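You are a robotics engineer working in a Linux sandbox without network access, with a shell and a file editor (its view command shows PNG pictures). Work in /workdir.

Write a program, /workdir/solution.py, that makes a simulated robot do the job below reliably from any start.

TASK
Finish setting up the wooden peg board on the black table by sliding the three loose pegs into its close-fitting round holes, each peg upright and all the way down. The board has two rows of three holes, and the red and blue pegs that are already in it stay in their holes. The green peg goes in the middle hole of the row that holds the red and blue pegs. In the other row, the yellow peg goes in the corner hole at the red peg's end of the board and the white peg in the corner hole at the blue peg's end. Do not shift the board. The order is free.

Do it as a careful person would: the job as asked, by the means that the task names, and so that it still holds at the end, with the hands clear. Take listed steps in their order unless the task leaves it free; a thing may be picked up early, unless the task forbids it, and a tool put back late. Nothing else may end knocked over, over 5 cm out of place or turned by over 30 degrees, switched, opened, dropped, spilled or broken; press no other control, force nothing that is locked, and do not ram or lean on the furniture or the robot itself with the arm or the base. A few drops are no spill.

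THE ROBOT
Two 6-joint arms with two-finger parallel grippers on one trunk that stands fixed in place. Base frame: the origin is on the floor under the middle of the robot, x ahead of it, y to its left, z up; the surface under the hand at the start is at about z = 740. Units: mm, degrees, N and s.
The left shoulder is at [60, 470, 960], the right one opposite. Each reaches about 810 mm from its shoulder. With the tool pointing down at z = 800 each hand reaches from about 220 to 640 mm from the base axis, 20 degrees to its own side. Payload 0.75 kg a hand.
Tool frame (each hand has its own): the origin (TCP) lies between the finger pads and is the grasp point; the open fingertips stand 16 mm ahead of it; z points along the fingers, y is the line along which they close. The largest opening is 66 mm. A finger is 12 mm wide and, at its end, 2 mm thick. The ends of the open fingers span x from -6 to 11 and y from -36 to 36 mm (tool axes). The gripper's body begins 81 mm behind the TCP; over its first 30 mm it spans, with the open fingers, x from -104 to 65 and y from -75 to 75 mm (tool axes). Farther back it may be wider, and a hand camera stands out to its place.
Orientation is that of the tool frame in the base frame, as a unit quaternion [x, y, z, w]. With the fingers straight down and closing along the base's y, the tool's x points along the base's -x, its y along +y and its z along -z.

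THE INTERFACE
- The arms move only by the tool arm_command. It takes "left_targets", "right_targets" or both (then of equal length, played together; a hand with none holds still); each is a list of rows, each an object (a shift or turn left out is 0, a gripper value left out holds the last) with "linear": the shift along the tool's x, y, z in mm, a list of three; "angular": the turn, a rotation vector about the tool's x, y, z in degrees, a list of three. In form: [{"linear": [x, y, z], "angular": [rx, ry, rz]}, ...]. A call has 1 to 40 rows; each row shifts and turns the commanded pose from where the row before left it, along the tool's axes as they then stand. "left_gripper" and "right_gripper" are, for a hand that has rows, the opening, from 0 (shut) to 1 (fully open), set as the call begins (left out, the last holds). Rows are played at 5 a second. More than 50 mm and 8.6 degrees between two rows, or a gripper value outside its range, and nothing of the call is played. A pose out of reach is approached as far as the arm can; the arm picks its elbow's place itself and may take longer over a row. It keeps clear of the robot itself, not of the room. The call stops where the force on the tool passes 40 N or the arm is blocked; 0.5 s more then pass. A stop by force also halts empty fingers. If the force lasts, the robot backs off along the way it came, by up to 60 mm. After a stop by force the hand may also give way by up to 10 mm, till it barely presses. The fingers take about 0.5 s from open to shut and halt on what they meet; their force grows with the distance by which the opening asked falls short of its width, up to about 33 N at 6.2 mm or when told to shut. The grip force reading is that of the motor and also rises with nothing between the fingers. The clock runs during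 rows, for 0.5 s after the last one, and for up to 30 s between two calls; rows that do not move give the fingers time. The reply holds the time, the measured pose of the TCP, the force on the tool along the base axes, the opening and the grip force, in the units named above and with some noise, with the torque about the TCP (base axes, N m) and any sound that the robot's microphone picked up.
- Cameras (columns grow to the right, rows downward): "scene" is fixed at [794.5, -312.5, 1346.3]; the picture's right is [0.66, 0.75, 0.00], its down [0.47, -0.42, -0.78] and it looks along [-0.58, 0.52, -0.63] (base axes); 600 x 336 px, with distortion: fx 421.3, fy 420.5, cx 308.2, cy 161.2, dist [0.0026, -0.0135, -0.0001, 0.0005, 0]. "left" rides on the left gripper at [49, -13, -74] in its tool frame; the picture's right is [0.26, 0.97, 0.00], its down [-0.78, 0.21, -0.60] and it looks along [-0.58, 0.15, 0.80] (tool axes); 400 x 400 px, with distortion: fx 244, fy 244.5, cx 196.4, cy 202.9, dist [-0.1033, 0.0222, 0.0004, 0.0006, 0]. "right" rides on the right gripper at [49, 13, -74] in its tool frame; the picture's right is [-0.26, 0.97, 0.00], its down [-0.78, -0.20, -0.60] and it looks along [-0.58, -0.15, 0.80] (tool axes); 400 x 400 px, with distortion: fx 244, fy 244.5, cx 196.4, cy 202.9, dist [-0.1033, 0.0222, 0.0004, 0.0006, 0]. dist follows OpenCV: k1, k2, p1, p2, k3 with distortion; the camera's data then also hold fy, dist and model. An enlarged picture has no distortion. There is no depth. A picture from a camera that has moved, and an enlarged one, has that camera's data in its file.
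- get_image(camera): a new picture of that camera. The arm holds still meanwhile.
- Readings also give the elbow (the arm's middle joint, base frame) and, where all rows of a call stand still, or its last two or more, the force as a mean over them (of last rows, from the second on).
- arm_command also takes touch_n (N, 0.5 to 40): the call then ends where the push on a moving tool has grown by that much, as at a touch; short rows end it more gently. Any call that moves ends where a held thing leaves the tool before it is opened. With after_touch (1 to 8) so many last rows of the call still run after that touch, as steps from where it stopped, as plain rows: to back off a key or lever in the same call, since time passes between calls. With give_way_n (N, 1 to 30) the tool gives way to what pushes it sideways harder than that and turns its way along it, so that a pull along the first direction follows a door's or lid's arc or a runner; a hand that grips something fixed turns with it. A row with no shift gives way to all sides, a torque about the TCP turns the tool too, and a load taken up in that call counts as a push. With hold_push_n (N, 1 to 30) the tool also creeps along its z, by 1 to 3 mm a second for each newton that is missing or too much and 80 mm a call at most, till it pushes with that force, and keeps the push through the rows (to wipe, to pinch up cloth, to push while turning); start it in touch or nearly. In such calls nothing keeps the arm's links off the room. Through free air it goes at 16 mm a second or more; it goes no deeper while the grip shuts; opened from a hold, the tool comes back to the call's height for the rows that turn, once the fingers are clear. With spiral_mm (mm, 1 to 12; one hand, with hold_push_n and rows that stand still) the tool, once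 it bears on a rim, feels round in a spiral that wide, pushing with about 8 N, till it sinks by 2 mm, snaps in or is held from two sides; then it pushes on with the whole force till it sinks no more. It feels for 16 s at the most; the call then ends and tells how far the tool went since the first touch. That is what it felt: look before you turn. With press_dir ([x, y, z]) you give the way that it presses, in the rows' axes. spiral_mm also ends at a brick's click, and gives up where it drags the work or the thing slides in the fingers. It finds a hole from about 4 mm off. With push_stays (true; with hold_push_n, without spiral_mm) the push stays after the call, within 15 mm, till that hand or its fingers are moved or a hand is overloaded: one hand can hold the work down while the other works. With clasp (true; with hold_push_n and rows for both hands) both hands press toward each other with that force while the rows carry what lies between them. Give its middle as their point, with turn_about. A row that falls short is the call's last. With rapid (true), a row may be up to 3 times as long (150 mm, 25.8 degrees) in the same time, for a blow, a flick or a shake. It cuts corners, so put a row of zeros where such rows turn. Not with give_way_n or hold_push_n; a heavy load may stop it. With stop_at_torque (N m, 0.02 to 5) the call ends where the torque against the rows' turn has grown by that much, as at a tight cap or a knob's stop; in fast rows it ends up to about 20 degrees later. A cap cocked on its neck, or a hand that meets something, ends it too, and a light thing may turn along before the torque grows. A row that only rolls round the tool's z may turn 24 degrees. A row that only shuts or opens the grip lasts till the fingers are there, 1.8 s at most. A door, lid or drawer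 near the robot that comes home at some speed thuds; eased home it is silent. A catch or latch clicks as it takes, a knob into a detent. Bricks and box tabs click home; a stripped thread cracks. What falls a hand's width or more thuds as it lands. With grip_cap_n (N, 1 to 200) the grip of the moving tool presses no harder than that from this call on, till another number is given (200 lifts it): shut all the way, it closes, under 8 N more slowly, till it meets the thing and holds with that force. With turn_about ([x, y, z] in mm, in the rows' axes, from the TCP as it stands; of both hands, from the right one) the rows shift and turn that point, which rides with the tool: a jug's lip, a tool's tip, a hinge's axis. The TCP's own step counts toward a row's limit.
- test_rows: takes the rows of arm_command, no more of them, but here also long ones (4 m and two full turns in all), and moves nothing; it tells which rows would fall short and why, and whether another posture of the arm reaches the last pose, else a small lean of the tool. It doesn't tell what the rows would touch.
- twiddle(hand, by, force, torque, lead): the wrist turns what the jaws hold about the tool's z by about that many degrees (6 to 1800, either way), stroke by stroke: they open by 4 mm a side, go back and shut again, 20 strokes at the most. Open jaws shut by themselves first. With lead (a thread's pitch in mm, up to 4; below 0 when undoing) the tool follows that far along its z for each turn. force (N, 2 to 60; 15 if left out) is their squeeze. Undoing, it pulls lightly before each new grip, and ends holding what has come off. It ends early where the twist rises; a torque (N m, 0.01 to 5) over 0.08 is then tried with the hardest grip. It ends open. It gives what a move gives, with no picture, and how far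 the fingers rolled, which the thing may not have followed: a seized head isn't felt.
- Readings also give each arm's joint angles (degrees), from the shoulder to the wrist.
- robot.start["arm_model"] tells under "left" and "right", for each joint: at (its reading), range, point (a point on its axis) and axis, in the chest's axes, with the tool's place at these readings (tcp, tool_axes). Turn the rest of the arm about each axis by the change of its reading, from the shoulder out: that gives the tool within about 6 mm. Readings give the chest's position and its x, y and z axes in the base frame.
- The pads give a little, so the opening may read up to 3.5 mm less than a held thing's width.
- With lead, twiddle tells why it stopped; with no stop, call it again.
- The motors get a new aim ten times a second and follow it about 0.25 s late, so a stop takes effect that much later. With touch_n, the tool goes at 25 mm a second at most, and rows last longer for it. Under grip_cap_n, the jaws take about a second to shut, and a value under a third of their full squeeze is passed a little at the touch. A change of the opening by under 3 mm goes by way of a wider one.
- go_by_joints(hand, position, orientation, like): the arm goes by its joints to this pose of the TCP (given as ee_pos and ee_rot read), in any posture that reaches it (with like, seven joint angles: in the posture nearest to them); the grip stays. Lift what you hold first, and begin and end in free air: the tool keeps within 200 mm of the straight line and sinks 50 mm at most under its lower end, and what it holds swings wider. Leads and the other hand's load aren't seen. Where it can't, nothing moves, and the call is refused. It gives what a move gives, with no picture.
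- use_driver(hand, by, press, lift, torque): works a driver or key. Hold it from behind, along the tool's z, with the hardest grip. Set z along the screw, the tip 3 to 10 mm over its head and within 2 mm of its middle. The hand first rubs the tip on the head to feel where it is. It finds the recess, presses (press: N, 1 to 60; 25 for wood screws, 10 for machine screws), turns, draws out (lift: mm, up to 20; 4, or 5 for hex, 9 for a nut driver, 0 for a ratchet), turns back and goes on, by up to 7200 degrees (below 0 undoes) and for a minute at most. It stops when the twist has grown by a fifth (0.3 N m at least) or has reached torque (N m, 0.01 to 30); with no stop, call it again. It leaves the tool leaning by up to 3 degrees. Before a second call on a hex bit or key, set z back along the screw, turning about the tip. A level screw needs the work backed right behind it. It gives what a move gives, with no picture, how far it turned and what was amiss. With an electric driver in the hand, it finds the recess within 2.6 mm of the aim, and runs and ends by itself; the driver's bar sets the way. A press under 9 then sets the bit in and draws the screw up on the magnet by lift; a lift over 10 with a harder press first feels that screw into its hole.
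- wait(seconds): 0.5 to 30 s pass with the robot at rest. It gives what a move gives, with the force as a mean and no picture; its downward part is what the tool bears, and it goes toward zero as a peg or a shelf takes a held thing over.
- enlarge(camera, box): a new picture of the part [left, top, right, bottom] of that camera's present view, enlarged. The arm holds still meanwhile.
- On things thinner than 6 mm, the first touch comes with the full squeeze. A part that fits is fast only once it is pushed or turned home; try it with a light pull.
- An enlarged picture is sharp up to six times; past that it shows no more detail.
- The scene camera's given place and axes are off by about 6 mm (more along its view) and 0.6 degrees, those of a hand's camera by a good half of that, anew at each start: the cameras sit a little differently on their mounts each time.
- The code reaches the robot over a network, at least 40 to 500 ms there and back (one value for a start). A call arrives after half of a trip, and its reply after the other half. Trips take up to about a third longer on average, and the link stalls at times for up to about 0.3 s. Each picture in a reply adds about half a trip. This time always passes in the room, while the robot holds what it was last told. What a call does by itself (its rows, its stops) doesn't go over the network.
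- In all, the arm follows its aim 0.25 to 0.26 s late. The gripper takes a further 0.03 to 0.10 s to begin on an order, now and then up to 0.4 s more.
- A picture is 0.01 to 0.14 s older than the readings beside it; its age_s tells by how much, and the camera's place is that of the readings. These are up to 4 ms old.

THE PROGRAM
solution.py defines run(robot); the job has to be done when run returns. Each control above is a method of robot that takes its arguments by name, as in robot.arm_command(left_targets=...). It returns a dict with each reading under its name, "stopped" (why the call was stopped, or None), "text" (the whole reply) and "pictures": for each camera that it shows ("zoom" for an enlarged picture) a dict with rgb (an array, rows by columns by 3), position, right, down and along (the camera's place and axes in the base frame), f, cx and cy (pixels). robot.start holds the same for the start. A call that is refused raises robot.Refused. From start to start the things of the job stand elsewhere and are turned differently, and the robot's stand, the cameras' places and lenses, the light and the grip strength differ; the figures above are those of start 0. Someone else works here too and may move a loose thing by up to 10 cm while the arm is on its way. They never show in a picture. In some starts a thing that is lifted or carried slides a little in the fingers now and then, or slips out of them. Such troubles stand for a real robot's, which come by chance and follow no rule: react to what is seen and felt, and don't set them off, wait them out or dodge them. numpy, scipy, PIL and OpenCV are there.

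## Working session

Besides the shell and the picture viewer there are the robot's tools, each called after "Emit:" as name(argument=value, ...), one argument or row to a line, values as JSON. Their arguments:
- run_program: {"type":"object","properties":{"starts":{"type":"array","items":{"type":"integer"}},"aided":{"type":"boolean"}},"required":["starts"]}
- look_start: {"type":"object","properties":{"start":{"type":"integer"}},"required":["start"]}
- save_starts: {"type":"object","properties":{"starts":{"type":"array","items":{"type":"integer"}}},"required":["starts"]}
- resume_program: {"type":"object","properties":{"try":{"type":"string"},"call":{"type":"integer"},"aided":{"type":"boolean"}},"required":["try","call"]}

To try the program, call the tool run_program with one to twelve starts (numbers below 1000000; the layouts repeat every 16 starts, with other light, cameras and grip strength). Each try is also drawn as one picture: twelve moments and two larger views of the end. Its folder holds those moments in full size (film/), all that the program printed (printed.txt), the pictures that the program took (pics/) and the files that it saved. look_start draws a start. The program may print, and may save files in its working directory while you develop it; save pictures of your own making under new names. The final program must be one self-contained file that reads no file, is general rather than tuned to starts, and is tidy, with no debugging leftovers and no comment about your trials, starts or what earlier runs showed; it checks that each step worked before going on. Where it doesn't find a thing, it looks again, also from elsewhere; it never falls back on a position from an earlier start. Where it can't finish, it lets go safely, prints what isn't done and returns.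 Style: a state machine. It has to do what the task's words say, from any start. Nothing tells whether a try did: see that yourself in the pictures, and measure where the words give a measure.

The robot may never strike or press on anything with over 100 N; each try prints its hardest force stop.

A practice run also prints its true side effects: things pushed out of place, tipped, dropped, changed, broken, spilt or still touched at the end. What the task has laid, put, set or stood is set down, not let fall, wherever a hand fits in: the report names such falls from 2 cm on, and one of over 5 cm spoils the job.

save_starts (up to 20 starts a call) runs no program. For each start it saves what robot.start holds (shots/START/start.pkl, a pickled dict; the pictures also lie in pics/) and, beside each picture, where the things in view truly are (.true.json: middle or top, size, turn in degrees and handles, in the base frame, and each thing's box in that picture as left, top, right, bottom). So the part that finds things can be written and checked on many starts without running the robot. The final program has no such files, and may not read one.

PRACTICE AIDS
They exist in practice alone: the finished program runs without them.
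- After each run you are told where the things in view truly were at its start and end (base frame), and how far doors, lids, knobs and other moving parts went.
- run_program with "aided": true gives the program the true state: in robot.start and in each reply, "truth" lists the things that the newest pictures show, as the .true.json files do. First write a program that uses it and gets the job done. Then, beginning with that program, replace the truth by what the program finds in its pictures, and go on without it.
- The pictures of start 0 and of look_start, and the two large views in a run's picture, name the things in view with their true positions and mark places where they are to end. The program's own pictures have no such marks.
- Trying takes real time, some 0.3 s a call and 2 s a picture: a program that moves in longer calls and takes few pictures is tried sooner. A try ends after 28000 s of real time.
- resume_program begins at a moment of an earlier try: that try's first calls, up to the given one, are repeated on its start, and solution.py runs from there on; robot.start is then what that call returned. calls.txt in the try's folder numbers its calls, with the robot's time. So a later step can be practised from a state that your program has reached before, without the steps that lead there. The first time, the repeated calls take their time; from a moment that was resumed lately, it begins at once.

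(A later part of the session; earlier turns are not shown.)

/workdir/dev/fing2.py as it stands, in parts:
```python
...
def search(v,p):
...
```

Emit:
run_program(
  starts=[100,101,102,103,104,105,106,107,108,109,110,111],
)

```text
start 100: the program ran to its end; ended at 228 s after 111 calls; force stops 0; side effects: none; picture: runs/021_start100/film.png
truly, at the start (base frame, mm): wooden peg middle [490.0, -180.0, 770.0], turned -149.0 degrees; back middle hole top [404.0, -84.0, 746.0], turned -90.0 degrees; wooden peg middle [400.0, 46.0, 770.0], turned -90.0 degrees; front left hole top [356.0, -36.0, 746.0], turned -90.0 degrees; wooden peg middle [378.0, -347.0, 770.0], turned -169.0 degrees; front right hole top [356.0, -132.0, 746.0], turned -90.0 degrees; wooden peg middle [404.0, -36.0, 776.0], turned -90.0 degrees; peg board middle [380.0, -84.0, 753.0], turned -90.0 degrees; wooden peg middle [404.0, -132.0, 776.0], turned -90.0 degrees; tumbler middle [645.0, 30.0, 786.0], turned -90.0 degrees; lid middle [780.0, 30.0, 900.0], turned -60.0 degrees
truly, at the end (base frame, mm): wooden peg middle [405.0, -84.0, 776.0], turned -131.0 degrees; back middle hole top [404.0, -84.0, 746.0], turned -90.0 degrees; wooden peg middle [356.0, -36.0, 776.0], turned -93.0 degrees; front left hole top [356.0, -36.0, 746.0], turned -90.0 degrees; wooden peg middle [356.0, -133.0, 776.0], turned -140.0 degrees; front right hole top [356.0, -132.0, 746.0], turned -90.0 degrees; wooden peg middle [404.0, -132.0, 776.0], turned -90.0 degrees; foam ball middle [676.0, -501.0, 772.0], turned -87.0 degrees; peg board middle [380.0, -84.0, 753.0], turned -90.0 degrees
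SiAGLcaeIR iAGLcaeIR iAGLcaeIR iF | calls 111 pics 37 t 228 real 203

start 101: the program ran to its end; ended at 298 s after 152 calls; force stops 0; side effects: none; picture: runs/021_start101/film.png
truly, at the start (base frame, mm): wooden peg middle [461.0, -72.0, 770.0], turned -151.0 degrees; back middle hole top [354.0, 71.0, 746.0], turned -90.0 degrees; wooden peg middle [350.0, 201.0, 770.0], turned -90.0 degrees; front left hole top [306.0, 119.0, 746.0], turned -90.0 degrees; wooden peg middle [332.0, -37.0, 770.0], turned -43.0 degrees; front right hole top [306.0, 23.0, 746.0], turned -90.0 degrees; wooden peg middle [354.0, 23.0, 776.0], turned -90.0 degrees; wooden peg middle [354.0, 119.0, 776.0], turned -90.0 degrees; peg board middle [330.0, 71.0, 753.0], turned -90.0 degrees; tumbler middle [595.0, 80.0, 786.0], turned -90.0 degrees; lid middle [730.0, 80.0, 900.0], turned -60.0 degrees; spare ball middle [690.0, 443.0, 775.0], turned -90.0 degrees; travel mug middle [730.0, 80.0, 816.0], turned -60.0 degrees
truly, at the end (base frame, mm): wooden peg middle [353.0, 72.0, 776.0], turned -111.0 degrees; back middle hole top [353.0, 71.0, 746.0], turned -90.0 degrees; wooden peg middle [305.0, 120.0, 776.0], turned -101.0 degrees; front left hole top [305.0, 119.0, 746.0], turned -90.0 degrees; wooden peg middle [305.0, 24.0, 776.0], turned -48.0 degrees; front right hole top [305.0, 23.0, 746.0], turned -90.0 degrees; foam ball middle [626.0, -451.0, 772.0], turned -87.0 degrees; wooden peg middle [353.0, 119.0, 776.0], turned -90.0 degrees; second target rod middle [702.0, -446.0, 774.0], turned to 0.0 degrees (shut 0.0, open 8.0); foam ball middle [658.0, -642.0, 773.0], turned -75.0 degrees
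truly, parts that move: second target rod turns from 0 (shut) to 8 (open) degrees: 0 at the start, 0 to 0 on the way, 0 at the end
SiAGLcaeIR iAGLcaeLcaeLcaeLcaeIR iiAGLcaeIR iF | calls 152 pics 51 t 298 real 260

start 102: the program ran to its end; ended at 272 s after 127 calls; force stops 0; side effects: none; picture: runs/021_start102/film.png
truly, at the start (base frame, mm): wooden peg middle [338.0, -146.0, 770.0], turned -150.0 degrees; back middle hole top [304.0, 45.0, 746.0], turned -90.0 degrees; wooden peg middle [300.0, 175.0, 770.0], turned -90.0 degrees; front left hole top [256.0, 93.0, 746.0], turned -90.0 degrees; wooden peg middle [257.0, -199.0, 770.0], turned 9.0 degrees; front right hole top [256.0, -3.0, 746.0], turned -90.0 degrees; wooden peg middle [304.0, 93.0, 776.0], turned -90.0 degrees; wooden peg middle [304.0, -3.0, 776.0], turned -90.0 degrees; peg board middle [280.0, 45.0, 753.0], turned -90.0 degrees; tumbler middle [545.0, 80.0, 786.0], turned -90.0 degrees; lid middle [680.0, 80.0, 900.0], turned -60.0 degrees; foam ball middle [576.0, -451.0, 772.0], turned -87.0 degrees; travel mug middle [680.0, 80.0, 816.0], turned -60.0 degrees
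truly, at the end (base frame, mm): wooden peg middle [304.0, 45.0, 776.0], turned -143.0 degrees; back middle hole top [304.0, 45.0, 746.0], turned -90.0 degrees; wooden peg middle [256.0, 93.0, 776.0], turned -77.0 degrees; front left hole top [256.0, 93.0, 746.0], turned -90.0 degrees; wooden peg middle [256.0, -3.0, 776.0], turned -31.0 degrees; front right hole top [256.0, -3.0, 746.0], turned -90.0 degrees; foam ball middle [576.0, -451.0, 772.0], turned -87.0 degrees; second target rod middle [652.0, -446.0, 774.0], turned to 0.0 degrees (shut 0.0, open 8.0); foam ball middle [608.0, -642.0, 773.0], turned -75.0 degrees; wooden peg middle [304.0, 93.0, 776.0], turned -90.0 degrees; fifth target rod middle [667.0, -627.0, 774.0], turned to 0.0 degrees (shut 0.0, open 8.0)
truly, parts that move: second target rod turns from 0 (shut) to 8 (open) degrees: 0 at the start, 0 to 0 on the way, 0 at the end; fifth target rod turns from 0 (shut) to 8 (open) degrees: 0 at the start, 0 to 0 on the way, 0 at the end
SiAGLcaeIR iAGLcaeIR iiAGLcaeIR iF | calls 127 pics 43 t 272 real 231

start 103: the program ran to its end; ended at 210 s after 100 calls; force stops 0; side effects: none; picture: runs/021_start103/film.png
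truly, at the start (base frame, mm): wooden peg middle [408.0, -194.0, 770.0], turned -33.0 degrees; back middle hole top [354.0, 40.0, 746.0], turned -90.0 degrees; wooden peg middle [350.0, 170.0, 770.0], turned -90.0 degrees; front left hole top [306.0, 88.0, 746.0], turned -90.0 degrees; wooden peg middle [289.0, -81.0, 770.0], turned 70.0 degrees; front right hole top [306.0, -8.0, 746.0], turned -90.0 degrees; wooden peg middle [354.0, -8.0, 776.0], turned -90.0 degrees; wooden peg middle [354.0, 88.0, 776.0], turned -90.0 degrees; peg board middle [330.0, 40.0, 753.0], turned -90.0 degrees; tumbler middle [595.0, 30.0, 786.0], turned -90.0 degrees; lid middle [730.0, 30.0, 900.0], turned -60.0 degrees
truly, at the end (base frame, mm): wooden peg middle [355.0, 40.0, 776.0], turned -7.0 degrees; back middle hole top [354.0, 40.0, 746.0], turned -90.0 degrees; wooden peg middle [307.0, 88.0, 776.0], turned -95.0 degrees; front left hole top [306.0, 88.0, 746.0], turned -90.0 degrees; wooden peg middle [306.0, -8.0, 776.0], turned 69.0 degrees; front right hole top [306.0, -8.0, 746.0], turned -90.0 degrees; foam ball middle [626.0, -501.0, 772.0], turned -87.0 degrees; wooden peg middle [354.0, 88.0, 776.0], turned -90.0 degrees; spare ball middle [690.0, 393.0, 775.0], turned -90.0 degrees; second target rod middle [702.0, -496.0, 774.0], turned to 0.0 degrees (shut 0.0, open 8.0)
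truly, parts that move: second target rod turns from 0 (shut) to 8 (open) degrees: 0 at the start, 0 to 0 on the way, 0 at the end
SiAGLcaeIR iAGLcaeIR iiAGLcaeIR iF | calls 100 pics 37 t 209 real 187

start 104: the program ran to its end; ended at 208 s after 109 calls; force stops 0; side effects: none; picture: runs/021_start104/film.png
truly, at the start (base frame, mm): wooden peg middle [479.0, 35.0, 770.0], turned -105.0 degrees; back middle hole top [354.0, 169.0, 746.0], turned -90.0 degrees; wooden peg middle [350.0, 299.0, 770.0], turned -90.0 degrees; front left hole top [306.0, 217.0, 746.0], turned -90.0 degrees; wooden peg middle [305.0, 48.0, 770.0], turned 89.0 degrees; front right hole top [306.0, 121.0, 746.0], turned -90.0 degrees; wooden peg middle [354.0, 217.0, 776.0], turned -90.0 degrees; foam ball middle [658.0, -592.0, 773.0], turned -75.0 degrees; peg board middle [330.0, 169.0, 753.0], turned -90.0 degrees; foam ball middle [614.0, -788.0, 770.0], turned -53.0 degrees; foam ball middle [626.0, -401.0, 772.0], turned -87.0 degrees; wooden peg middle [354.0, 121.0, 776.0], turned -90.0 degrees; fifth target rod middle [717.0, -577.0, 774.0], turned to 0.0 degrees (shut 0.0, open 8.0); fourth target rod middle [697.0, -727.0, 772.0], turned to 0.0 degrees (shut 0.0, open 8.0); foam ball middle [620.0, -877.0, 783.0], turned -57.0 degrees; second target rod middle [702.0, -396.0, 774.0], turned to 0.0 degrees (shut 0.0, open 8.0)
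truly, at the end (base frame, mm): wooden peg middle [354.0, 169.0, 776.0], turned -97.0 degrees; back middle hole top [354.0, 169.0, 746.0], turned -90.0 degrees; wooden peg middle [307.0, 217.0, 776.0], turned -110.0 degrees; front left hole top [306.0, 217.0, 746.0], turned -90.0 degrees; wooden peg middle [306.0, 120.0, 776.0], turned 95.0 degrees; front right hole top [306.0, 121.0, 746.0], turned -90.0 degrees; wooden peg middle [354.0, 217.0, 776.0], turned -90.0 degrees; peg board middle [330.0, 169.0, 753.0], turned -90.0 degrees; foam ball middle [626.0, -401.0, 772.0], turned -87.0 degrees; wooden peg middle [354.0, 121.0, 776.0], turned -90.0 degrees; foam ball middle [658.0, -592.0, 773.0], turned -75.0 degrees; second target rod middle [702.0, -396.0, 774.0], turned to 0.0 degrees (shut 0.0, open 8.0)
truly, parts that move: fifth target rod turns from 0 (shut) to 8 (open) degrees: 0 at the start, 0 to 0 on the way, 0 at the end; fourth target rod turns from 0 (shut) to 8 (open) degrees: 0 at the start, 0 to 0 on the way, 0 at the end; second target rod turns from 0 (shut) to 8 (open) degrees: 0 at the start, 0 to 0 on the way, 0 at the end
SiAGLcaeIR iAAGLcaeIR iAGLcaeIR iF | calls 109 pics 38 t 208 real 196

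start 105: the program ran to its end; ended at 222 s after 108 calls; force stops 0; side effects: none; picture: runs/021_start105/film.png
truly, at the start (base frame, mm): wooden peg middle [459.0, -62.0, 770.0], turned -177.0 degrees; back middle hole top [354.0, 38.0, 746.0], turned -90.0 degrees; wooden peg middle [350.0, 168.0, 770.0], turned -90.0 degrees; front left hole top [306.0, 86.0, 746.0], turned -90.0 degrees; wooden peg middle [326.0, -206.0, 770.0], turned -60.0 degrees; front right hole top [306.0, -10.0, 746.0], turned -90.0 degrees; wooden peg middle [354.0, -10.0, 776.0], turned -90.0 degrees; peg board middle [330.0, 38.0, 753.0], turned -90.0 degrees; wooden peg middle [354.0, 86.0, 776.0], turned -90.0 degrees; tumbler middle [595.0, 80.0, 786.0], turned -90.0 degrees; lid middle [730.0, 80.0, 900.0], turned -60.0 degrees; travel mug middle [730.0, 80.0, 816.0], turned -60.0 degrees
truly, at the end (base frame, mm): wooden peg middle [354.0, 38.0, 776.0], turned -158.0 degrees; back middle hole top [354.0, 38.0, 746.0], turned -90.0 degrees; wooden peg middle [306.0, 86.0, 776.0], turned -92.0 degrees; front left hole top [306.0, 86.0, 746.0], turned -90.0 degrees; wooden peg middle [306.0, -10.0, 776.0], turned -39.0 degrees; front right hole top [306.0, -10.0, 746.0], turned -90.0 degrees; foam ball middle [626.0, -451.0, 772.0], turned -87.0 degrees; spare ball middle [684.0, 516.0, 775.0], turned -90.0 degrees; wooden peg middle [354.0, 86.0, 776.0], turned -90.0 degrees; second target rod middle [702.0, -446.0, 774.0], turned to 0.0 degrees (shut 0.0, open 8.0); foam ball middle [658.0, -642.0, 773.0], turned -75.0 degrees
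truly, parts that move: second target rod turns from 0 (shut) to 8 (open) degrees: 0 at the start, 0 to 0 on the way, 0 at the end
SiAGLcaeIR iAGLcaeIR iiAGLcaeIR iF | calls 108 pics 39 t 222 real 201

start 106: the program ran to its end; ended at 296 s after 135 calls; force stops 0; side effects: none; picture: runs/021_start106/film.png
truly, at the start (base frame, mm): wooden peg middle [429.0, -125.0, 770.0], turned 82.0 degrees; back middle hole top [363.0, 0.0, 746.0], turned -90.0 degrees; wooden peg middle [359.0, 130.0, 770.0], turned -90.0 degrees; front left hole top [315.0, 48.0, 746.0], turned -90.0 degrees; wooden peg middle [283.0, -153.0, 770.0], turned 180.0 degrees; front right hole top [315.0, -48.0, 746.0], turned -90.0 degrees; wooden peg middle [363.0, -48.0, 776.0], turned -90.0 degrees; wooden peg middle [363.0, 48.0, 776.0], turned -90.0 degrees; peg board middle [339.0, 0.0, 753.0], turned -90.0 degrees; foam ball middle [576.0, -451.0, 772.0], turned -87.0 degrees; second target rod middle [652.0, -446.0, 774.0], turned to 0.0 degrees (shut 0.0, open 8.0); tumbler middle [545.0, 80.0, 786.0], turned -90.0 degrees; foam ball middle [741.0, -337.0, 772.0], turned -83.0 degrees; lid middle [680.0, 80.0, 900.0], turned -60.0 degrees
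truly, at the end (base frame, mm): wooden peg middle [362.0, -1.0, 776.0], turned 124.0 degrees; back middle hole top [362.0, -1.0, 746.0], turned -90.0 degrees; wooden peg middle [314.0, 48.0, 776.0], turned -90.0 degrees; front left hole top [314.0, 47.0, 746.0], turned -90.0 degrees; wooden peg middle [314.0, -48.0, 776.0], turned -173.0 degrees; front right hole top [314.0, -49.0, 746.0], turned -90.0 degrees; foam ball middle [576.0, -451.0, 772.0], turned -87.0 degrees; second target rod middle [652.0, -446.0, 774.0], turned to 0.0 degrees (shut 0.0, open 8.0); foam ball middle [608.0, -642.0, 773.0], turned -75.0 degrees; fifth target rod middle [667.0, -627.0, 774.0], turned to 0.0 degrees (shut 0.0, open 8.0)
truly, parts that move: second target rod turns from 0 (shut) to 8 (open) degrees: 0 at the start, 0 to 0 on the way, 0 at the end; fifth target rod turns from 0 (shut) to 8 (open) degrees: 0 at the start, 0 to 0 on the way, 0 at the end
SiAGLcaeLcaeLcaeIR iAGLcaeIR iiAGLcaeIR iF | calls 135 pics 45 t 295 real 250

start 107: the program ran to its end; ended at 229 s after 120 calls; force stops 0; side effects: none; picture: runs/021_start107/film.png
truly, at the start (base frame, mm): wooden peg middle [543.0, -182.0, 770.0], turned 10.0 degrees; back middle hole top [450.0, 0.0, 746.0], turned -90.0 degrees; wooden peg middle [446.0, 130.0, 770.0], turned -90.0 degrees; front left hole top [402.0, 48.0, 746.0], turned -90.0 degrees; wooden peg middle [421.0, -143.0, 770.0], turned 154.0 degrees; front right hole top [402.0, -48.0, 746.0], turned -90.0 degrees; wooden peg middle [450.0, 48.0, 776.0], turned -90.0 degrees; peg board middle [426.0, 0.0, 753.0], turned -90.0 degrees; wooden peg middle [450.0, -48.0, 776.0], turned -90.0 degrees; tumbler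 middle [595.0, 80.0, 786.0], turned -90.0 degrees; lid middle [730.0, 80.0, 900.0], turned -60.0 degrees; foam ball middle [626.0, -451.0, 772.0], turned -87.0 degrees; travel mug middle [730.0, 80.0, 816.0], turned -60.0 degrees
truly, at the end (base frame, mm): wooden peg middle [450.0, 0.0, 776.0], turned 33.0 degrees; back middle hole top [450.0, 0.0, 746.0], turned -90.0 degrees; wooden peg middle [402.0, 48.0, 776.0], turned -97.0 degrees; front left hole top [402.0, 48.0, 746.0], turned -90.0 degrees; wooden peg middle [402.0, -48.0, 776.0], turned 156.0 degrees; front right hole top [402.0, -48.0, 746.0], turned -90.0 degrees; foam ball middle [626.0, -451.0, 772.0], turned -87.0 degrees; second target rod middle [702.0, -446.0, 774.0], turned to 0.0 degrees (shut 0.0, open 8.0); foam ball middle [658.0, -642.0, 773.0], turned -75.0 degrees
truly, parts that move: second target rod turns from 0 (shut) to 8 (open) degrees: 0 at the start, 0 to 0 on the way, 0 at the end; first target rod turns from 0 (shut) to 8 (open) degrees: -0 at the start, -0 to -0 on the way, -0 at the end
SiAGLcaeIR iAGLcaeLcaeIR iiAGLcaeIR iF | calls 120 pics 41 t 229 real 212

start 108: the program ran to its end; ended at 218 s after 104 calls; force stops 0; side effects: none; picture: runs/021_start108/film.png
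truly, at the start (base frame, mm): wooden peg middle [517.0, -56.0, 770.0], turned 146.0 degrees; back middle hole top [404.0, 42.0, 746.0], turned -90.0 degrees; wooden peg middle [400.0, 172.0, 770.0], turned -90.0 degrees; front left hole top [356.0, 90.0, 746.0], turned -90.0 degrees; wooden peg middle [367.0, -173.0, 770.0], turned 144.0 degrees; front right hole top [356.0, -6.0, 746.0], turned -90.0 degrees; wooden peg middle [404.0, -6.0, 776.0], turned -90.0 degrees; wooden peg middle [404.0, 90.0, 776.0], turned -90.0 degrees; peg board middle [380.0, 42.0, 753.0], turned -90.0 degrees; tumbler middle [645.0, 80.0, 786.0], turned -90.0 degrees
truly, at the end (base frame, mm): wooden peg middle [404.0, 42.0, 776.0], turned -178.0 degrees; back middle hole top [404.0, 42.0, 746.0], turned -90.0 degrees; wooden peg middle [356.0, 90.0, 776.0], turned -99.0 degrees; front left hole top [356.0, 90.0, 746.0], turned -90.0 degrees; wooden peg middle [356.0, -6.0, 776.0], turned 155.0 degrees; front right hole top [356.0, -6.0, 746.0], turned -90.0 degrees; foam ball middle [676.0, -451.0, 772.0], turned -87.0 degrees; wooden peg middle [404.0, 90.0, 776.0], turned -90.0 degrees
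SiAGLcaeIR iAGLcaeIR iiAGLcaeIR iF | calls 104 pics 38 t 218 real 194

start 109: the program ran to its end; ended at 222 s after 115 calls; force stops 0; side effects: none; picture: runs/021_start109/film.png
truly, at the start (base frame, mm): wooden peg middle [563.0, -216.0, 770.0], turned -75.0 degrees; back middle hole top [440.0, -50.0, 746.0], turned -90.0 degrees; wooden peg middle [436.0, 80.0, 770.0], turned -90.0 degrees; front left hole top [392.0, -2.0, 746.0], turned -90.0 degrees; wooden peg middle [388.0, -295.0, 770.0], turned -84.0 degrees; front right hole top [392.0, -98.0, 746.0], turned -90.0 degrees; wooden peg middle [440.0, -2.0, 776.0], turned -90.0 degrees; peg board middle [416.0, -50.0, 753.0], turned -90.0 degrees; wooden peg middle [440.0, -98.0, 776.0], turned -90.0 degrees; foam ball middle [676.0, -501.0, 772.0], turned -87.0 degrees; tumbler middle [645.0, 30.0, 786.0], turned -90.0 degrees; second target rod middle [752.0, -496.0, 774.0], turned to 0.0 degrees (shut 0.0, open 8.0); lid middle [780.0, 30.0, 900.0], turned -60.0 degrees
truly, at the end (base frame, mm): wooden peg middle [440.0, -50.0, 776.0], turned -49.0 degrees; back middle hole top [440.0, -50.0, 746.0], turned -90.0 degrees; wooden peg middle [392.0, -2.0, 776.0], turned -93.0 degrees; front left hole top [392.0, -2.0, 746.0], turned -90.0 degrees; wooden peg middle [392.0, -98.0, 776.0], turned -67.0 degrees; front right hole top [392.0, -98.0, 746.0], turned -90.0 degrees; foam ball middle [676.0, -501.0, 772.0], turned -87.0 degrees; wooden peg middle [440.0, -98.0, 776.0], turned -90.0 degrees
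truly, parts that move: second target rod turns from 0 (shut) to 8 (open) degrees: 0 at the start, 0 to 0 on the way, 0 at the end; first target rod turns from 0 (shut) to 8 (open) degrees: -0 at the start, -0 to -0 on the way, -0 at the end
SiAGLcaeIR iAGLcaeIR iiAGLcaeIR iF | calls 115 pics 39 t 222 real 200

start 110: the program ran to its end; ended at 259 s after 114 calls; force stops 0; side effects: none; picture: runs/021_start110/film.png
truly, at the start (base frame, mm): wooden peg middle [511.0, -33.0, 770.0], turned 154.0 degrees; back middle hole top [385.0, 50.0, 746.0], turned -90.0 degrees; wooden peg middle [381.0, 180.0, 770.0], turned -90.0 degrees; front left hole top [337.0, 98.0, 746.0], turned -90.0 degrees; wooden peg middle [328.0, -84.0, 770.0], turned -139.0 degrees; front right hole top [337.0, 2.0, 746.0], turned -90.0 degrees; wooden peg middle [385.0, 2.0, 776.0], turned -90.0 degrees; peg board middle [361.0, 50.0, 753.0], turned -90.0 degrees; wooden peg middle [385.0, 98.0, 776.0], turned -90.0 degrees; tumbler middle [595.0, 130.0, 786.0], turned -90.0 degrees
truly, at the end (base frame, mm): wooden peg middle [386.0, 50.0, 776.0], turned -166.0 degrees; back middle hole top [386.0, 50.0, 746.0], turned -90.0 degrees; wooden peg middle [338.0, 97.0, 776.0], turned -106.0 degrees; front left hole top [337.0, 98.0, 746.0], turned -90.0 degrees; wooden peg middle [338.0, 2.0, 776.0], turned -133.0 degrees; front right hole top [338.0, 2.0, 746.0], turned -90.0 degrees; foam ball middle [626.0, -401.0, 772.0], turned -87.0 degrees; wooden peg middle [386.0, 98.0, 776.0], turned -90.0 degrees; foam ball middle [658.0, -592.0, 773.0], turned -75.0 degrees; second target rod middle [702.0, -396.0, 774.0], turned to 0.0 degrees (shut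 0.0, open 8.0)
truly, parts that move: second target rod turns from 0 (shut) to 8 (open) degrees: 0 at the start, 0 to 0 on the way, 0 at the end; first target rod turns from 0 (shut) to 8 (open) degrees: -0 at the start, -0 to -0 on the way, -0 at the end
SiAGLcaeIR iAGLcaeIR iiAGLcaeIR iF | calls 114 pics 37 t 259 real 218

start 111: the program ran to its end; ended at 215 s after 101 calls; force stops 0; side effects: none; picture: runs/021_start111/film.png
truly, at the start (base frame, mm): wooden peg middle [394.0, -145.0, 770.0], turned 55.0 degrees; back middle hole top [304.0, 5.0, 746.0], turned -90.0 degrees; wooden peg middle [300.0, 135.0, 770.0], turned -90.0 degrees; front left hole top [256.0, 53.0, 746.0], turned -90.0 degrees; wooden peg middle [245.0, -136.0, 770.0], turned 62.0 degrees; front right hole top [256.0, -43.0, 746.0], turned -90.0 degrees; wooden peg middle [304.0, -43.0, 776.0], turned -90.0 degrees; wooden peg middle [304.0, 53.0, 776.0], turned -90.0 degrees; peg board middle [280.0, 5.0, 753.0], turned -90.0 degrees; tumbler middle [545.0, 30.0, 786.0], turned -90.0 degrees; lid middle [680.0, 30.0, 900.0], turned -60.0 degrees; travel mug middle [680.0, 30.0, 816.0], turned -60.0 degrees
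truly, at the end (base frame, mm): wooden peg middle [304.0, 5.0, 776.0], turned 79.0 degrees; back middle hole top [304.0, 5.0, 746.0], turned -90.0 degrees; wooden peg middle [256.0, 53.0, 776.0], turned -67.0 degrees; front left hole top [256.0, 53.0, 746.0], turned -90.0 degrees; wooden peg middle [256.0, -42.0, 776.0], turned 113.0 degrees; front right hole top [256.0, -43.0, 746.0], turned -90.0 degrees; foam ball middle [576.0, -501.0, 772.0], turned -87.0 degrees; spare ball middle [634.0, 466.0, 775.0], turned -90.0 degrees; spare ball middle [640.0, 393.0, 775.0], turned -90.0 degrees; second target rod middle [652.0, -496.0, 774.0], turned to 0.0 degrees (shut 0.0, open 8.0); foam ball middle [608.0, -692.0, 773.0], turned -75.0 degrees; spare ball middle [703.0, 463.0, 775.0], turned -90.0 degrees; ball tray middle [700.0, 430.0, 757.0], turned -88.0 degrees
truly, parts that move: second target rod turns from 0 (shut) to 8 (open) degrees: 0 at the start, 0 to 0 on the way, 0 at the end
SiAGLcaeIR iAGLcaeIR iiAGLcaeIR iF | calls 101 pics 39 t 214 real 194
```

```bash
cd /workdir; awk '/align white|align green|align yellow/{f=1} /release/{f=0} f' runs/021_start101/trace.txt | grep -v "find_board" | cut -c1-190 | sed -n 28,140p
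```

```text
[122]       ~ trim want [-0.9 -0.7  0. ] err [ 0.1 -0.8  0.2]  b 0.1 -0.9 0.2 0.5 -0.1 0.0 tr 1.15 F3
[125]       ~ trim want [-0.   0.8  0. ] err [-0.4 -0.4  0.3]  b 0.1 -0.9 0.2 0.5 -0.3 0.0 tr 1.15 F11
[125]     fit_peg v160 white [309.1  23.  770.3] d[ 0.3  0.2 -3.1] ax[0.  0.7] ag 0.85
[125]     fit_peg v160 white [309.2  23.  770.2] d[ 0.4  0.3 -3.2] ax[0.1 0.7] ag 0.85
[125]     fit_board v160 [331.5  69.3 765.4] n[ 0.1 -0. ] yaw 0.8 ag 0.90
[128]       ~ trim want [-0.6  0.6  0. ] err [0.8 0.1 1.5]  b 0.1 -0.9 0.2 0.6 -0.5 0.0 tr 1.15 F11
[128]     fit_peg v167 white [308.7  23.5 771.1] d[ 0.2  0.2 -0.9] ax[0.8 1.4] ag 0.84
[128]     fit_peg v167 white [308.7  23.5 771.1] d[ 0.2  0.2 -0.9] ax[0.8 1.4] ag 0.84
[128]     fit_board v167 [331.3  69.4 765.9] n[-0.  0.] yaw 0.8 ag 0.90
[132]       ~ trim want [-0.9  0.3  0. ] err [-1.1  0.3 -2.1]  b 0.1 -0.9 0.2 0.3 -0.2 0.0 tr 1.15 F2
[134]       ~ travel want [ 2.  -0.2  4.6] err [ 0.4 -2.3 -1.3] [0.2 0.1 0.1] b 0.2 -1.0 0.3 0.4 -0.3 0.1 tr 1.21 F4
[136]       ~ trim want [-0.9  2.3  0. ] err [-1.3  0.9 -0. ]  b 0.2 -1.0 0.3 0.4 -0.4 0.1 tr 1.21 F4
[139]       ~ trim want [ 1.3 -0.9  0. ] err [1.6 0.3 0.5]  b 0.2 -1.0 0.3 0.5 -0.2 0.1 tr 1.21 F15
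[142]       ~ trim want [-1.5 -0.3  0. ] err [0.1 0.4 0.1]  b 0.2 -1.0 0.3 0.4 -0.2 0.1 tr 1.21 F11
[142]     fit_peg v182 white [308.1  24.  772.8] d[ 0.   0.1 -0.2] ax[0.4 0.3] ag 0.87
[142]     fit_peg v182 white [308.1  24.  772.8] d[ 0.   0.1 -0.2] ax[0.4 0.3] ag 0.87
[142]     fit_board v182 [331.   69.5 766.1] n[ 0.1 -0. ] yaw 0.9 ag 0.92
[142] enter white right tcp [307.4  21.8 831. ] w 18.0 grip [ 9.9 -0.7 57.7] 11.9
[142]     foot-mouth [0.9 2.1 6.4] tilt [0.3 0.3]
[145]       ~ slide want [ -4.6  -0.1 -13.4] err [1.4 0.1 4.3]  b 0.2 -0.8 0.3 0.4 -0.2 0.1 tr 1.28 F12
[147]       ~ slide want [-1.5 -0.  -4.3] err [ 1.2 -0.2  4.2]  b 0.2 -0.6 0.3 0.4 -0.2 0.1 tr 1.37 F16
[148]       ~ slide want [-1.5 -0.  -4.2] err [2.5 0.2 3.6]  b 0.2 -0.5 0.3 0.4 -0.2 0.1 tr 1.44 F5
[148]     fit_peg v193 white [307.1  22.1 763.9] d[0.  0.8 0.9] ax[0.9 0.2] ag 0.79
[148]     fit_peg v193 white [306.8  21.6 763.8] d[-0.3  0.3  0.8] ax[1.4 0.8] ag 0.75
[148]     fit_board v193 [331.1  69.3 765.9] n[-0.5 -0.2] yaw 0.9 ag 0.93
[148] lift white right tcp [306.8  20.4 821.6] w 18.5 grip [ 9.  -0.4 56.9] 11.0
[151]       ~ slide want [ 0.  0. 20.] err [-3.2  0.2 -6.4]  b 0.2 -0.7 0.3 0.3 -0.1 0.1 tr 1.56 F5
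[151]     fit_peg v200 white [304.2  18.6 777.5] d[-0.5 -0.3 -0.2] ax[2.3 1.1] ag 0.84
[151]     fit_peg v200 white [304.2  18.6 777.5] d[-0.5 -0.3 -0.2] ax[2.3 1.1] ag 0.84
[151]     fit_board v200 [330.5  68.8 765.8] n[-0. -0.] yaw 0.9 ag 0.94
[151] decide white right tcp [305.3  17.7 835.5] w 18.5 grip [ 9.5 -0.1 57.1] 11.9
[151] carry white right tcp [305.3  17.7 835.5] w 18.5 grip [ 9.5 -0.1 57.1] 11.9
[151] align white right tcp [305.3  17.7 835.5] w 18.5 grip [ 9.5 -0.1 57.1] 11.9
[154]       ~ travel want [ 5.2 -1.  -4.1] err [1.  0.8 1.2] [-0.  -0.3  0.1] b 0.2 -0.7 0.4 0.1 -0.1 0.2 tr 1.56 F1
[156]       ~ trim want [-0.6 -0.8  0. ] err [-0.2 -0.4  0.1]  b 0.2 -0.7 0.4 0.3 -0.2 0.2 tr 1.56 F3
[156]     fit_peg v209 white [308.1  23.3 775.3] d[ 0.1  0.  -0. ] ax[0.  0.1] ag 0.88
[156]     fit_peg v209 white [308.1  23.3 775.3] d[ 0.1  0.  -0. ] ax[0.  0.1] ag 0.88
[156]     fit_board v209 [330.5  69.5 766.9] n[0.3 0.1] yaw 1.0 ag 0.92
[160]       ~ trim want [0.4 0.6 0. ] err [-0.3 -0.2  0.3]  b 0.2 -0.7 0.4 0.4 -0.3 0.2 tr 1.56 F6
[160]     fit_peg v216 white [308.2  23.6 774.4] d[-0. -0.  0.] ax[-0.3  0. ] ag 0.90
[160]     fit_peg v216 white [308.2  23.6 774.4] d[-0. -0.  0.] ax[-0.3  0. ] ag 0.90
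[160]     fit_board v216 [331.   69.5 766. ] n[0.1 0. ] yaw 1.0 ag 0.92
[160] enter white right tcp [306.4  21.4 831.7] w 18.5 grip [ 9.5 -0.2 57.1] 11.8
[160]     foot-mouth [1.  1.8 8. ] tilt [-0.4  0.1]
[164]       ~ slide want [ -5.   -0.2 -15. ] err [ 1.9 -0.2  1.7]  b 0.2 -0.7 0.4 0.4 -0.3 0.2 tr 1.57 F2
[164]     fit_peg v223 white [307.7  22.  764.4] d[0.9 1.4 3.2] ax[-1.5 -0.9] ag 0.80
[164]     fit_peg v223 white [306.6  20.9 763.9] d[-0.1  0.3  2.7] ax[0.4 0.9] ag 0.74
[164]     fit_board v223 [330.9  69.3 765.6] n[-0.4 -0.4] yaw 1.0 ag 0.95
[164] lift white right tcp [305.9  19.5 819.4] w 18.7 grip [ 7.2 -0.4 54.2] 9.2
[167]       ~ slide want [ 0.   0.  19.2] err [-1.4  0.8 -2.2]  b 0.2 -0.8 0.4 0.3 -0.3 0.2 tr 1.61 F2
[167]     fit_peg v230 white [305.8  20.6 781.6] d[-0.4 -0.  -0.5] ax[-0.2 -0.4] ag 0.88
[167]     fit_peg v230 white [305.8  20.6 781.6] d[-0.4 -0.  -0.5] ax[-0.2 -0.4] ag 0.88
[167]     fit_board v230 [330.7  68.7 766.1] n[0.2 0.3] yaw 0.9 ag 0.93
[167] decide white right tcp [304.6  18.3 836. ] w 18.7 grip [ 7.5 -0.1 54.6] 10.0
[167] carry white right tcp [304.6  18.3 836. ] w 18.7 grip [ 7.5 -0.1 54.6] 10.0
[167] align white right tcp [304.6  18.3 836. ] w 18.7 grip [ 7.5 -0.1 54.6] 10.0
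[169]       ~ travel want [ 2.9 -0.8 -7.4] err [-1.6  0.7 -5.5] [ 0.6 -0.2  0.5] b 0.2 -1.1 0.6 0.3 -0.4 0.2 tr 1.45 F9
[171]       ~ travel want [ 1.6 -0.7  5.5] err [0.9 0.5 0.5] [ 0.   0.  -0.1] b 0.2 -1.1 0.6 0.3 -0.4 0.1 tr 1.43 F6
[174]       ~ trim want [-0.7 -0.4  0. ] err [ 0.1 -0.5  0.5]  b 0.2 -1.1 0.6 0.4 -0.4 0.1 tr 1.43 F3
[176]       ~ trim want [0.  0.5 0. ] err [ 0.5  0.6 -0.7]  b 0.2 -1.1 0.6 0.4 -0.2 0.1 tr 1.43 F1
[179]       ~ trim want [-0.7 -0.6  0. ] err [ 0.  -0.4  0.2]  b 0.2 -1.1 0.6 0.4 -0.2 0.1 tr 1.43 F6
[179]     fit_peg v245 white [308.6  23.2 774. ] d[ 0.1  0.  -0.1] ax[-0.   0.3] ag 0.81
[179]     fit_peg v245 white [308.6  23.2 774. ] d[ 0.1  0.  -0.1] ax[-0.   0.3] ag 0.81
[179]     fit_board v245 [331.4  69.1 766. ] n[0.1 0.1] yaw 0.9 ag 0.92
[179] enter white right tcp [307.3  21.4 828.9] w 18.7 grip [ 7.5 -0.2 54.7] 10.1
[179]     foot-mouth [1.1 1.8 7.7] tilt [-0.1  0.2]
[182]       ~ slide want [ -5.   -0.2 -14.7] err [1.3 0.9 3.9]  b 0.2 -0.8 0.6 0.4 -0.2 0.1 tr 1.54 F2
[184]       ~ slide want [-1.4 -0.  -3.9] err [1.3 0.2 3.2]  b 0.2 -0.7 0.6 0.4 -0.2 0.1 tr 1.60 F6
[185]       ~ slide want [-1.1 -0.  -3.2] err [-1.9  0.4 -2.5]  b 0.2 -0.8 0.6 0.4 -0.2 0.1 tr 1.54 F8
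[185]     fit_peg v256 white [306.6  20.4 757. ] d[ 1.9  2.8 -0.1] ax[-1.4 -0.6] ag 0.37
[185]     fit_peg v256 white [306.2  20.1 765.6] d[1.5 2.5 8.6] ax[-1.8 -1.2] ag 0.68
[185]     fit_board v256 [331.4  68.9 765.8] n[-0.4 -0.4] yaw 0.9 ag 0.94
[185] lift white right tcp [303.9  17.5 812.5] w 18.7 grip [ 3.3 -0.3 46.7] 6.2
[188]       ~ slide want [ 0.   0.  18.2] err [ 0.2 -0.4  1.2]  b 0.2 -0.7 0.6 0.4 -0.2 0.1 tr 1.50 F3
[188]     fit_peg v263 white [306.2  20.  785.4] d[-0.1 -0.2 -0.1] ax[-1.5 -1. ] ag 0.85
[188]     fit_peg v263 white [306.2  20.  785.4] d[-0.1 -0.2 -0.1] ax[-1.5 -1. ] ag 0.85
[188]     fit_board v263 [331.3  68.9 766.7] n[0.3 0.3] yaw 0.8 ag 0.93
[188] decide white right tcp [304.2  17.1 830.7] w 18.7 grip [ 3.6 -0.4 46.8] 6.6
[188] carry white right tcp [304.2  17.1 830.7] w 18.7 grip [ 3.6 -0.4 46.8] 6.6
[191]       ~ travel want [ 1.8 -0.6  0.1] err [-3.3  0.7 -5.4] [ 0.8 -0.2  0. ] b 0.1 -0.9 0.4 0.5 -0.2 0.0 tr 1.41 F11
[191]     fit_peg v270 white [305.6  18.9 778.9] d[-0.   0.   0.1] ax[0.4 0.6] ag 0.73
[191]     fit_peg v270 white [305.6  18.9 778.9] d[-0.   0.   0.1] ax[0.4 0.6] ag 0.73
[191]     fit_board v270 [332.5  69.1 766.5] n[-0.5 -0. ] yaw 0.6 ag 0.98
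[191] align white right tcp [304.9  17.8 825.3] w 17.2 grip [ 3.6 -0.3 46.7] 6.6
[193]       ~ travel want [ 5.8 -1.3 -5. ] err [-1.4  0.2 -3. ] [ 0.1 -0.3 -0.4] b 0.1 -1.1 0.4 0.4 -0.3 0.0 tr 1.33 F9
[193]     fit_peg v277 white [308.2  22.4 771.4] d[-0.1 -0.2  0.6] ax[-0.3 -0.2] ag 0.66
[193]     fit_peg v277 white [308.2  22.4 771.4] d[-0.1 -0.2  0.6] ax[-0.3 -0.2] ag 0.66
[193]     fit_board v277 [331.8  69.4 766. ] n[-0.2  0.1] yaw 0.7 ag 0.99
[197]       ~ trim want [0.9 0.1 0. ] err [-0.   0.4  1.7]  b 0.1 -1.1 0.4 0.4 -0.5 0.0 tr 1.33 F12
[200]       ~ trim want [ 0.6 -0.4  0. ] err [ 0.7 -0.8  0.2]  b 0.1 -1.1 0.4 0.5 -0.3 0.0 tr 1.33 F16
[202]       ~ trim want [-0.6  0.8  0. ] err [ 0.5 -0.1 -0.3]  b 0.1 -1.1 0.4 0.5 -0.1 0.0 tr 1.33 F17
[205]       ~ trim want [-0.6  0.1  0. ] err [-0.5  0.9 -1.2]  b 0.1 -1.1 0.4 0.4 0.0 0.0 tr 1.33 F4
[208]       ~ trim want [ 0.1 -0.9  0. ] err [ 0.4 -0.2  0.6]  b 0.1 -1.1 0.4 0.4 0.0 0.0 tr 1.33 F6
[208]     fit_peg v292 white [308.8  23.  772.3] d[ 0. -0.  0.] ax[-0.4 -0.7] ag 0.79
[208]     fit_peg v292 white [308.8  23.  772.3] d[ 0. -0.  0.] ax[-0.4 -0.7] ag 0.79
[208]     fit_board v292 [331.5  69.1 766.1] n[-0.1  0. ] yaw 0.7 ag 0.98
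[208] enter white right tcp [308.   21.7 818.2] w 18.2 grip [ 3.7 -0.4 46.1] 6.0
[208]     foot-mouth [1.2 2.  6. ] tilt [-0.3 -0.6]
[211]       ~ slide want [ -4.4  -0.1 -13. ] err [ 1.3 -0.5  1.2]  b 0.1 -1.0 0.4 0.4 0.0 0.0 tr 1.36 F13
[211]     fit_peg v299 white [308.4  20.6 760.4] d[0.3 0.3 0.1] ax[-0.6 -0.1] ag 0.85
[211]     fit_peg v299 white [308.7  21.  760.3] d[0.7 0.6 0.1] ax[-1.  -0.5] ag 0.69
[211]     fit_board v299 [331.5  69.1 765.2] n[-0.3 -0.2] yaw 0.7 ag 0.92
[211] insert white right tcp [307.5  19.2 807.4] w 18.2 grip [ 3.3 -0.4 46. ] 5.4
[211]     foot-mouth [ 0.6 -0.8 -4.7] tilt [-0.3  0.1]
[214]       ~ slide want [  0.8   0.7 -15.3] err [0.5 0.2 1. ]  b 0.1 -1.0 0.4 0.4 -0.0 0.0 tr 1.38 F9
[214]     fit_peg v306 white [308.1  21.8 746.6] d[ 0.1 -0.9  0. ] ax[-0.3  1. ] ag 0.92
[214]     fit_peg v306 white [312.4  26.6 749.5] d[4.4 4.  2.9] ax[-7.1 -6.4] ag 0.51
[214]     fit_board v306 [331.   69.8 765.5] n[-0.1 -0.2] yaw 0.6 ag 0.89
[268] align yellow left tcp [306.1 121.4 827.9] w 17.2 grip [ 9.5  0.4 47.9] 9.7
[271]       ~ travel want [ 9.  -4.3 -5.6] err [ 0.8  1.4 -0.6] [-0.1  0.2 -0.1] b 0.1 -0.4 -0.1 0.3 -0.0 -0.2 tr 0.94 F3
[274]       ~ trim want [-1.  -1.4  0. ] err [0.1 0.3 0.2]  b 0.1 -0.4 -0.1 0.5 0.0 -0.2 tr 0.94 F2
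[274]     fit_peg v389 yellow [306.8 112.1 772.6] d[ 0.1  0.  -0.5] ax[ 0.3 -0.6] ag 0.71
[274]     fit_peg v389 yellow [306.8 112.1 772.6] d[ 0.1  0.  -0.5] ax[ 0.3 -0.6] ag 0.71
```

```bash
cd /workdir; grep -n "approach\|choose\|loose" runs/021_start104/trace.txt | cut -c1-200; awk '/approach white/{f=1} /grasp/{f=0} f' runs/021_start104/trace.txt | cut -c1-200 | head -30
```

```text
5:[7] choose None left tcp [330.2 450.9 999.8] w 66.1 
6:[7]     loose {'green': ([467.0, 34.0, 770.0], 'up'), 'white': ([288.0, 47.0, 770.0], 'up'), 'yellow': ([335.0, 301.0, 770.0], 'up')} []
11:[14] choose green left tcp [295.2 195.3 944.9] w 66.1 grip [ 9.1 -0.  48.4] 10.0
12:[14]     loose {'green': ([485.0, 22.0, 770.0], 'up'), 'white': ([306.0, 35.0, 770.0], 'up'), 'yellow': ([353.0, 290.0, 770.0], 'up')} []
13:[14] approach green left tcp [295.2 195.3 944.9] w 66.1 grip [ 9.1 -0.  48.4] 10.0
77:[72] choose green left tcp [308.6 180.8 951.1] w 66.2 grip [ 7.3 -0.4 47.8] 7.4
78:[72]     loose {'white': ([249.0, 44.0, 770.0], 'up'), 'yellow': ([297.0, 299.0, 770.0], 'up')} ['green']
79:[72] approach white left tcp [308.6 180.8 951.1] w 66.2 grip [ 9.1 -0.  48.4] 10.0
83:[81] choose white left tcp [231.   53.  899.9] w 42.0 grip [ 9.1 -0.  48.4] 10.0
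84:[81]     loose {'white': ([291.0, 40.0, 775.0], 'up'), 'yellow': ([297.0, 299.0, 770.0], 'up')} ['green']
85:[81] approach white left tcp [231.   53.  899.9] w 42.0 grip [ 9.1 -0.  48.4] 10.0
146:[144] choose white left tcp [302.5 182.4 952.1] w 66.0 grip [ 9.8 -0.8 49.8] 10.0
147:[144]     loose {'yellow': ([351.0, 296.0, 770.0], 'up')} ['green', 'white']
148:[144] approach yellow left tcp [302.5 182.4 952.1] w 66.0 grip [ 9.1 -0.  48.4] 10.0
213:[203] choose yellow left tcp [312.3 186.9 948.4] w 66.1 grip [ 7.2 -0.4 50.9] 8.0
214:[203]     loose {} ['green', 'white', 'yellow']
[72] approach white left tcp [308.6 180.8 951.1] w 66.2 grip [ 9.1 -0.  48.4] 10.0
[81]       ~ travel want [  48.8 -143.7  -48.4] err [-2.   1.5 -2.6] [-0.8  0.1 -0.3] b -0.0 -0.7 -0.1 0.6 -0.2 -0.4 tr 1.07 F3
[81]     fit_peg v116 white [255.7  43.2 741.8] d[ 6.3 -0.6  1.8] ax[-0.3  0.1] ag 0.03
[81]     fit_peg v116 white [290.8  38.7 744.6] d[-5.7 -0.9  4.6] ax[0.6 2.2] ag 0.95
[81] choose white left tcp [231.   53.  899.9] w 42.0 grip [ 9.1 -0.  48.4] 10.0
[81]     loose {'white': ([291.0, 40.0, 775.0], 'up'), 'yellow': ([297.0, 299.0, 770.0], 'up')} ['green']
[81] approach white left tcp [231.   53.  899.9] w 42.0 grip [ 9.1 -0.  48.4] 10.0
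[88]       ~ travel want [15.3 48.4  6.9] err [-0.6 -0.3 -0.4] [ 0.1 -0.   0.1] b -0.1 -0.6 -0.2 0.6 -0.1 -0.4 tr 1.07 F2
[88]     fit_peg v123 white [297.1  43.5 749.5] d[5.9 3.6 4.9] ax[0.3 1.1] ag 0.91
[92]       ~ travel want [ 11.1   7.9 -58.7] err [ 0.6  1.6 -0.5] [-0.   0.2  0.1] b 0.0 -0.6 -0.2 0.6 -0.1 -0.2 tr 1.06 F8
[92]     fit_peg v128 white [300.3  40.5 744.8] d[ 3.1 -3.5 -4.7] ax[0.6 0.7] ag 0.92
[95]       ~ travel want [ 12.5  -0.1 -53.5] err [-0.5 -1.   0.8] [-0.2 -0.  -0.5] b 0.0 -0.6 -0.1 0.7 -0.2 -0.2 tr 1.07 F6
[95]     fit_peg v133 white [301.   39.5 742.7] d[ 0.4 -1.3 -2.1] ax[0.6 0.4] ag 0.91
```

```bash
cd /workdir; cat > dev/q19.py <<'EOF'
import glob,re,numpy as np,sys
np.set_printoptions(suppress=True,precision=2,linewidth=200)
def vec(s): return np.array([float(x) for x in s.split()])
rows=[]
for d in sorted(sum([glob.glob(f'runs/{r}_start*') for r in sys.argv[1:]],[])):
    L=open(d+'/trace.txt').read().splitlines()
    for i,l in enumerate(L):
        m=re.match(r'\[\d+\] (enter|insert|release) (\w+) (\w+) tcp \[([^\]]*)\]',l)
        if m and i+1<len(L) and 'foot-mouth' in L[i+1]:
            st,col,side,tcp=m.groups();tcp=vec(tcp)
            fm=vec(re.search(r'foot-mouth \[([^\]]*)\]',L[i+1]).group(1))
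            u=tcp[:2]-[60,470 if side=='left' else -470];r=np.linalg.norm(u);u/=r;t=np.array([-u[1],u[0]])
            nxt=None;arc=None;err=None
            for k in L[i+2:]:
                mm=re.search(r'slide want \[([^\]]*)\] err \[([^\]]*)\]',k)
                if mm and arc is None: w=vec(mm.group(1));arc=w[:2]/w[2];err=vec(mm.group(2))
                mm=re.match(r'\[\d+\] (\w+) ',k)
                if mm: nxt=mm.group(1);break
            rows.append((d[5:],st,col,side,r,np.array([fm[:2]@u,fm[:2]@t,fm[2]]),nxt,arc,err))
for side in ('left','right'):
  for col in ('green','white','yellow'):
    for st in ('insert','release'):
        a=np.array([r[5] for r in rows if r[1]==st and r[3]==side and r[2]==col])
        if len(a): print(side,col,st,len(a),a.mean(0),a.std(0))
E=[r for r in rows if r[1]=='enter']
print(len(E),sum(r[6]!='insert' for r in E))
for r in E:
    cross=r[5][:2]-r[7]*(r[5][2]-0.8)
    if r[6]!='insert': print(r[0],r[2],r[3],int(r[4]),r[5],'cross',cross,'err',r[8][:2]-r[7]*r[8][2],r[8][2],r[6])
ok=np.array([np.r_[r[5][:2]-r[7]*(r[5][2]-0.8),r[8][:2]-r[7]*r[8][2],r[8][2]] for r in E if r[6]=='insert']);print(ok.mean(0),ok.std(0))
EOF
python3 dev/q19.py 015 016 021; grep -n "find_board" runs/021_start104/trace.txt
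```

```text
left green insert 3 [-1.45 -0.25 -6.6 ] [1.56 0.55 0.88]
left green release 3 [ -0.31   0.09 -20.07] [0.76 0.41 0.58]
left white insert 3 [-0.16  0.03 -6.9 ] [0.36 0.32 0.36]
left white release 3 [ -0.22  -0.33 -19.3 ] [0.4  0.17 0.14]
left yellow insert 24 [ 0.23  0.3  -5.96] [0.53 0.75 1.06]
left yellow release 24 [  0.66   0.37 -18.89] [1.27 0.79 0.91]
right green insert 23 [-0.6  -0.11 -7.56] [1.54 0.66 1.35]
right green release 23 [  0.25  -0.36 -19.68] [1.34 0.65 1.15]
right white insert 23 [ 0.03 -0.12 -6.05] [0.95 0.82 0.96]
right white release 23 [  0.83  -0.23 -18.61] [1.05 0.51 0.86]
right yellow insert 2 [ 0.41 -0.33 -7.6 ] [0.52 0.13 0.8 ]
right yellow release 2 [  1.04  -0.8  -19.9 ] [0.48 0.7  0.  ]
91 13
015_start15 white right 470 [ 3.62 -0.37  9.  ] cross [ 0.29 -0.47] err [-0.63  0.34] 5.0 lift
015_start15 white right 470 [2.33 0.24 7.7 ] cross [-0.49  0.19] err [0.48 0.5 ] 0.3 lift
016_start17 yellow left 396 [ 2.34 -0.4   6.4 ] cross [-0.26 -0.28] err [1.41 0.63] 1.5 lift
016_start20 white right 448 [ 2.53 -0.29  6.5 ] cross [ 0.17 -0.25] err [-0.28 -0.18] 2.6 lift
016_start20 white right 447 [2.13 0.01 7.  ] cross [-0.44  0.01] err [ 0.44 -0.7 ] 1.6 lift
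016_start23 green right 593 [2.28 0.01 9.6 ] cross [-0.42 -0.04] err [0.42 0.27] 5.8 lift
016_start26 yellow left 489 [ 2.69 -0.06  7.1 ] cross [ 0.23 -0.06] err [-1.3  0.5] 6.4 lift
021_start101 white right 550 [2.28 0.14 6.4 ] cross [0.36 0.1 ] err [-0.08  0.07] 4.3 lift
021_start101 white right 549 [ 2.06 -0.09  8.  ] cross [-0.34 -0.18] err [ 1.33 -0.22] 1.7 lift
021_start101 white right 550 [ 2.1  -0.17  7.7 ] cross [-0.24 -0.27] err [-0.03  0.85] 3.9 lift
021_start106 green right 561 [ 2.3  -0.07  7.6 ] cross [ 0.02 -0.07] err [-1.72 -0.6 ] 7.2 lift
021_start106 green right 560 [ 2.13 -0.17  9.  ] cross [-0.58 -0.17] err [0.37 0.1 ] 1.3 lift
021_start107 white right 547 [2.22 0.1  5.8 ] cross [0.5 0.1] err [-0.26 -0.4 ] 2.5 lift
[ 0.03 -0.01 -0.12 -0.01  0.89] [0.27 0.29 0.53 0.4  1.56]
4:[7]     find_board v6 [316.3 170.7 766. ]
10:[14]     find_board v15 [316.1 171.3 766. ]
39:[46]     find_board v53 None
76:[72]     find_board v110 [383. 156. 766.]
145:[144]     find_board v209 [276.  167.4 766. ]
```

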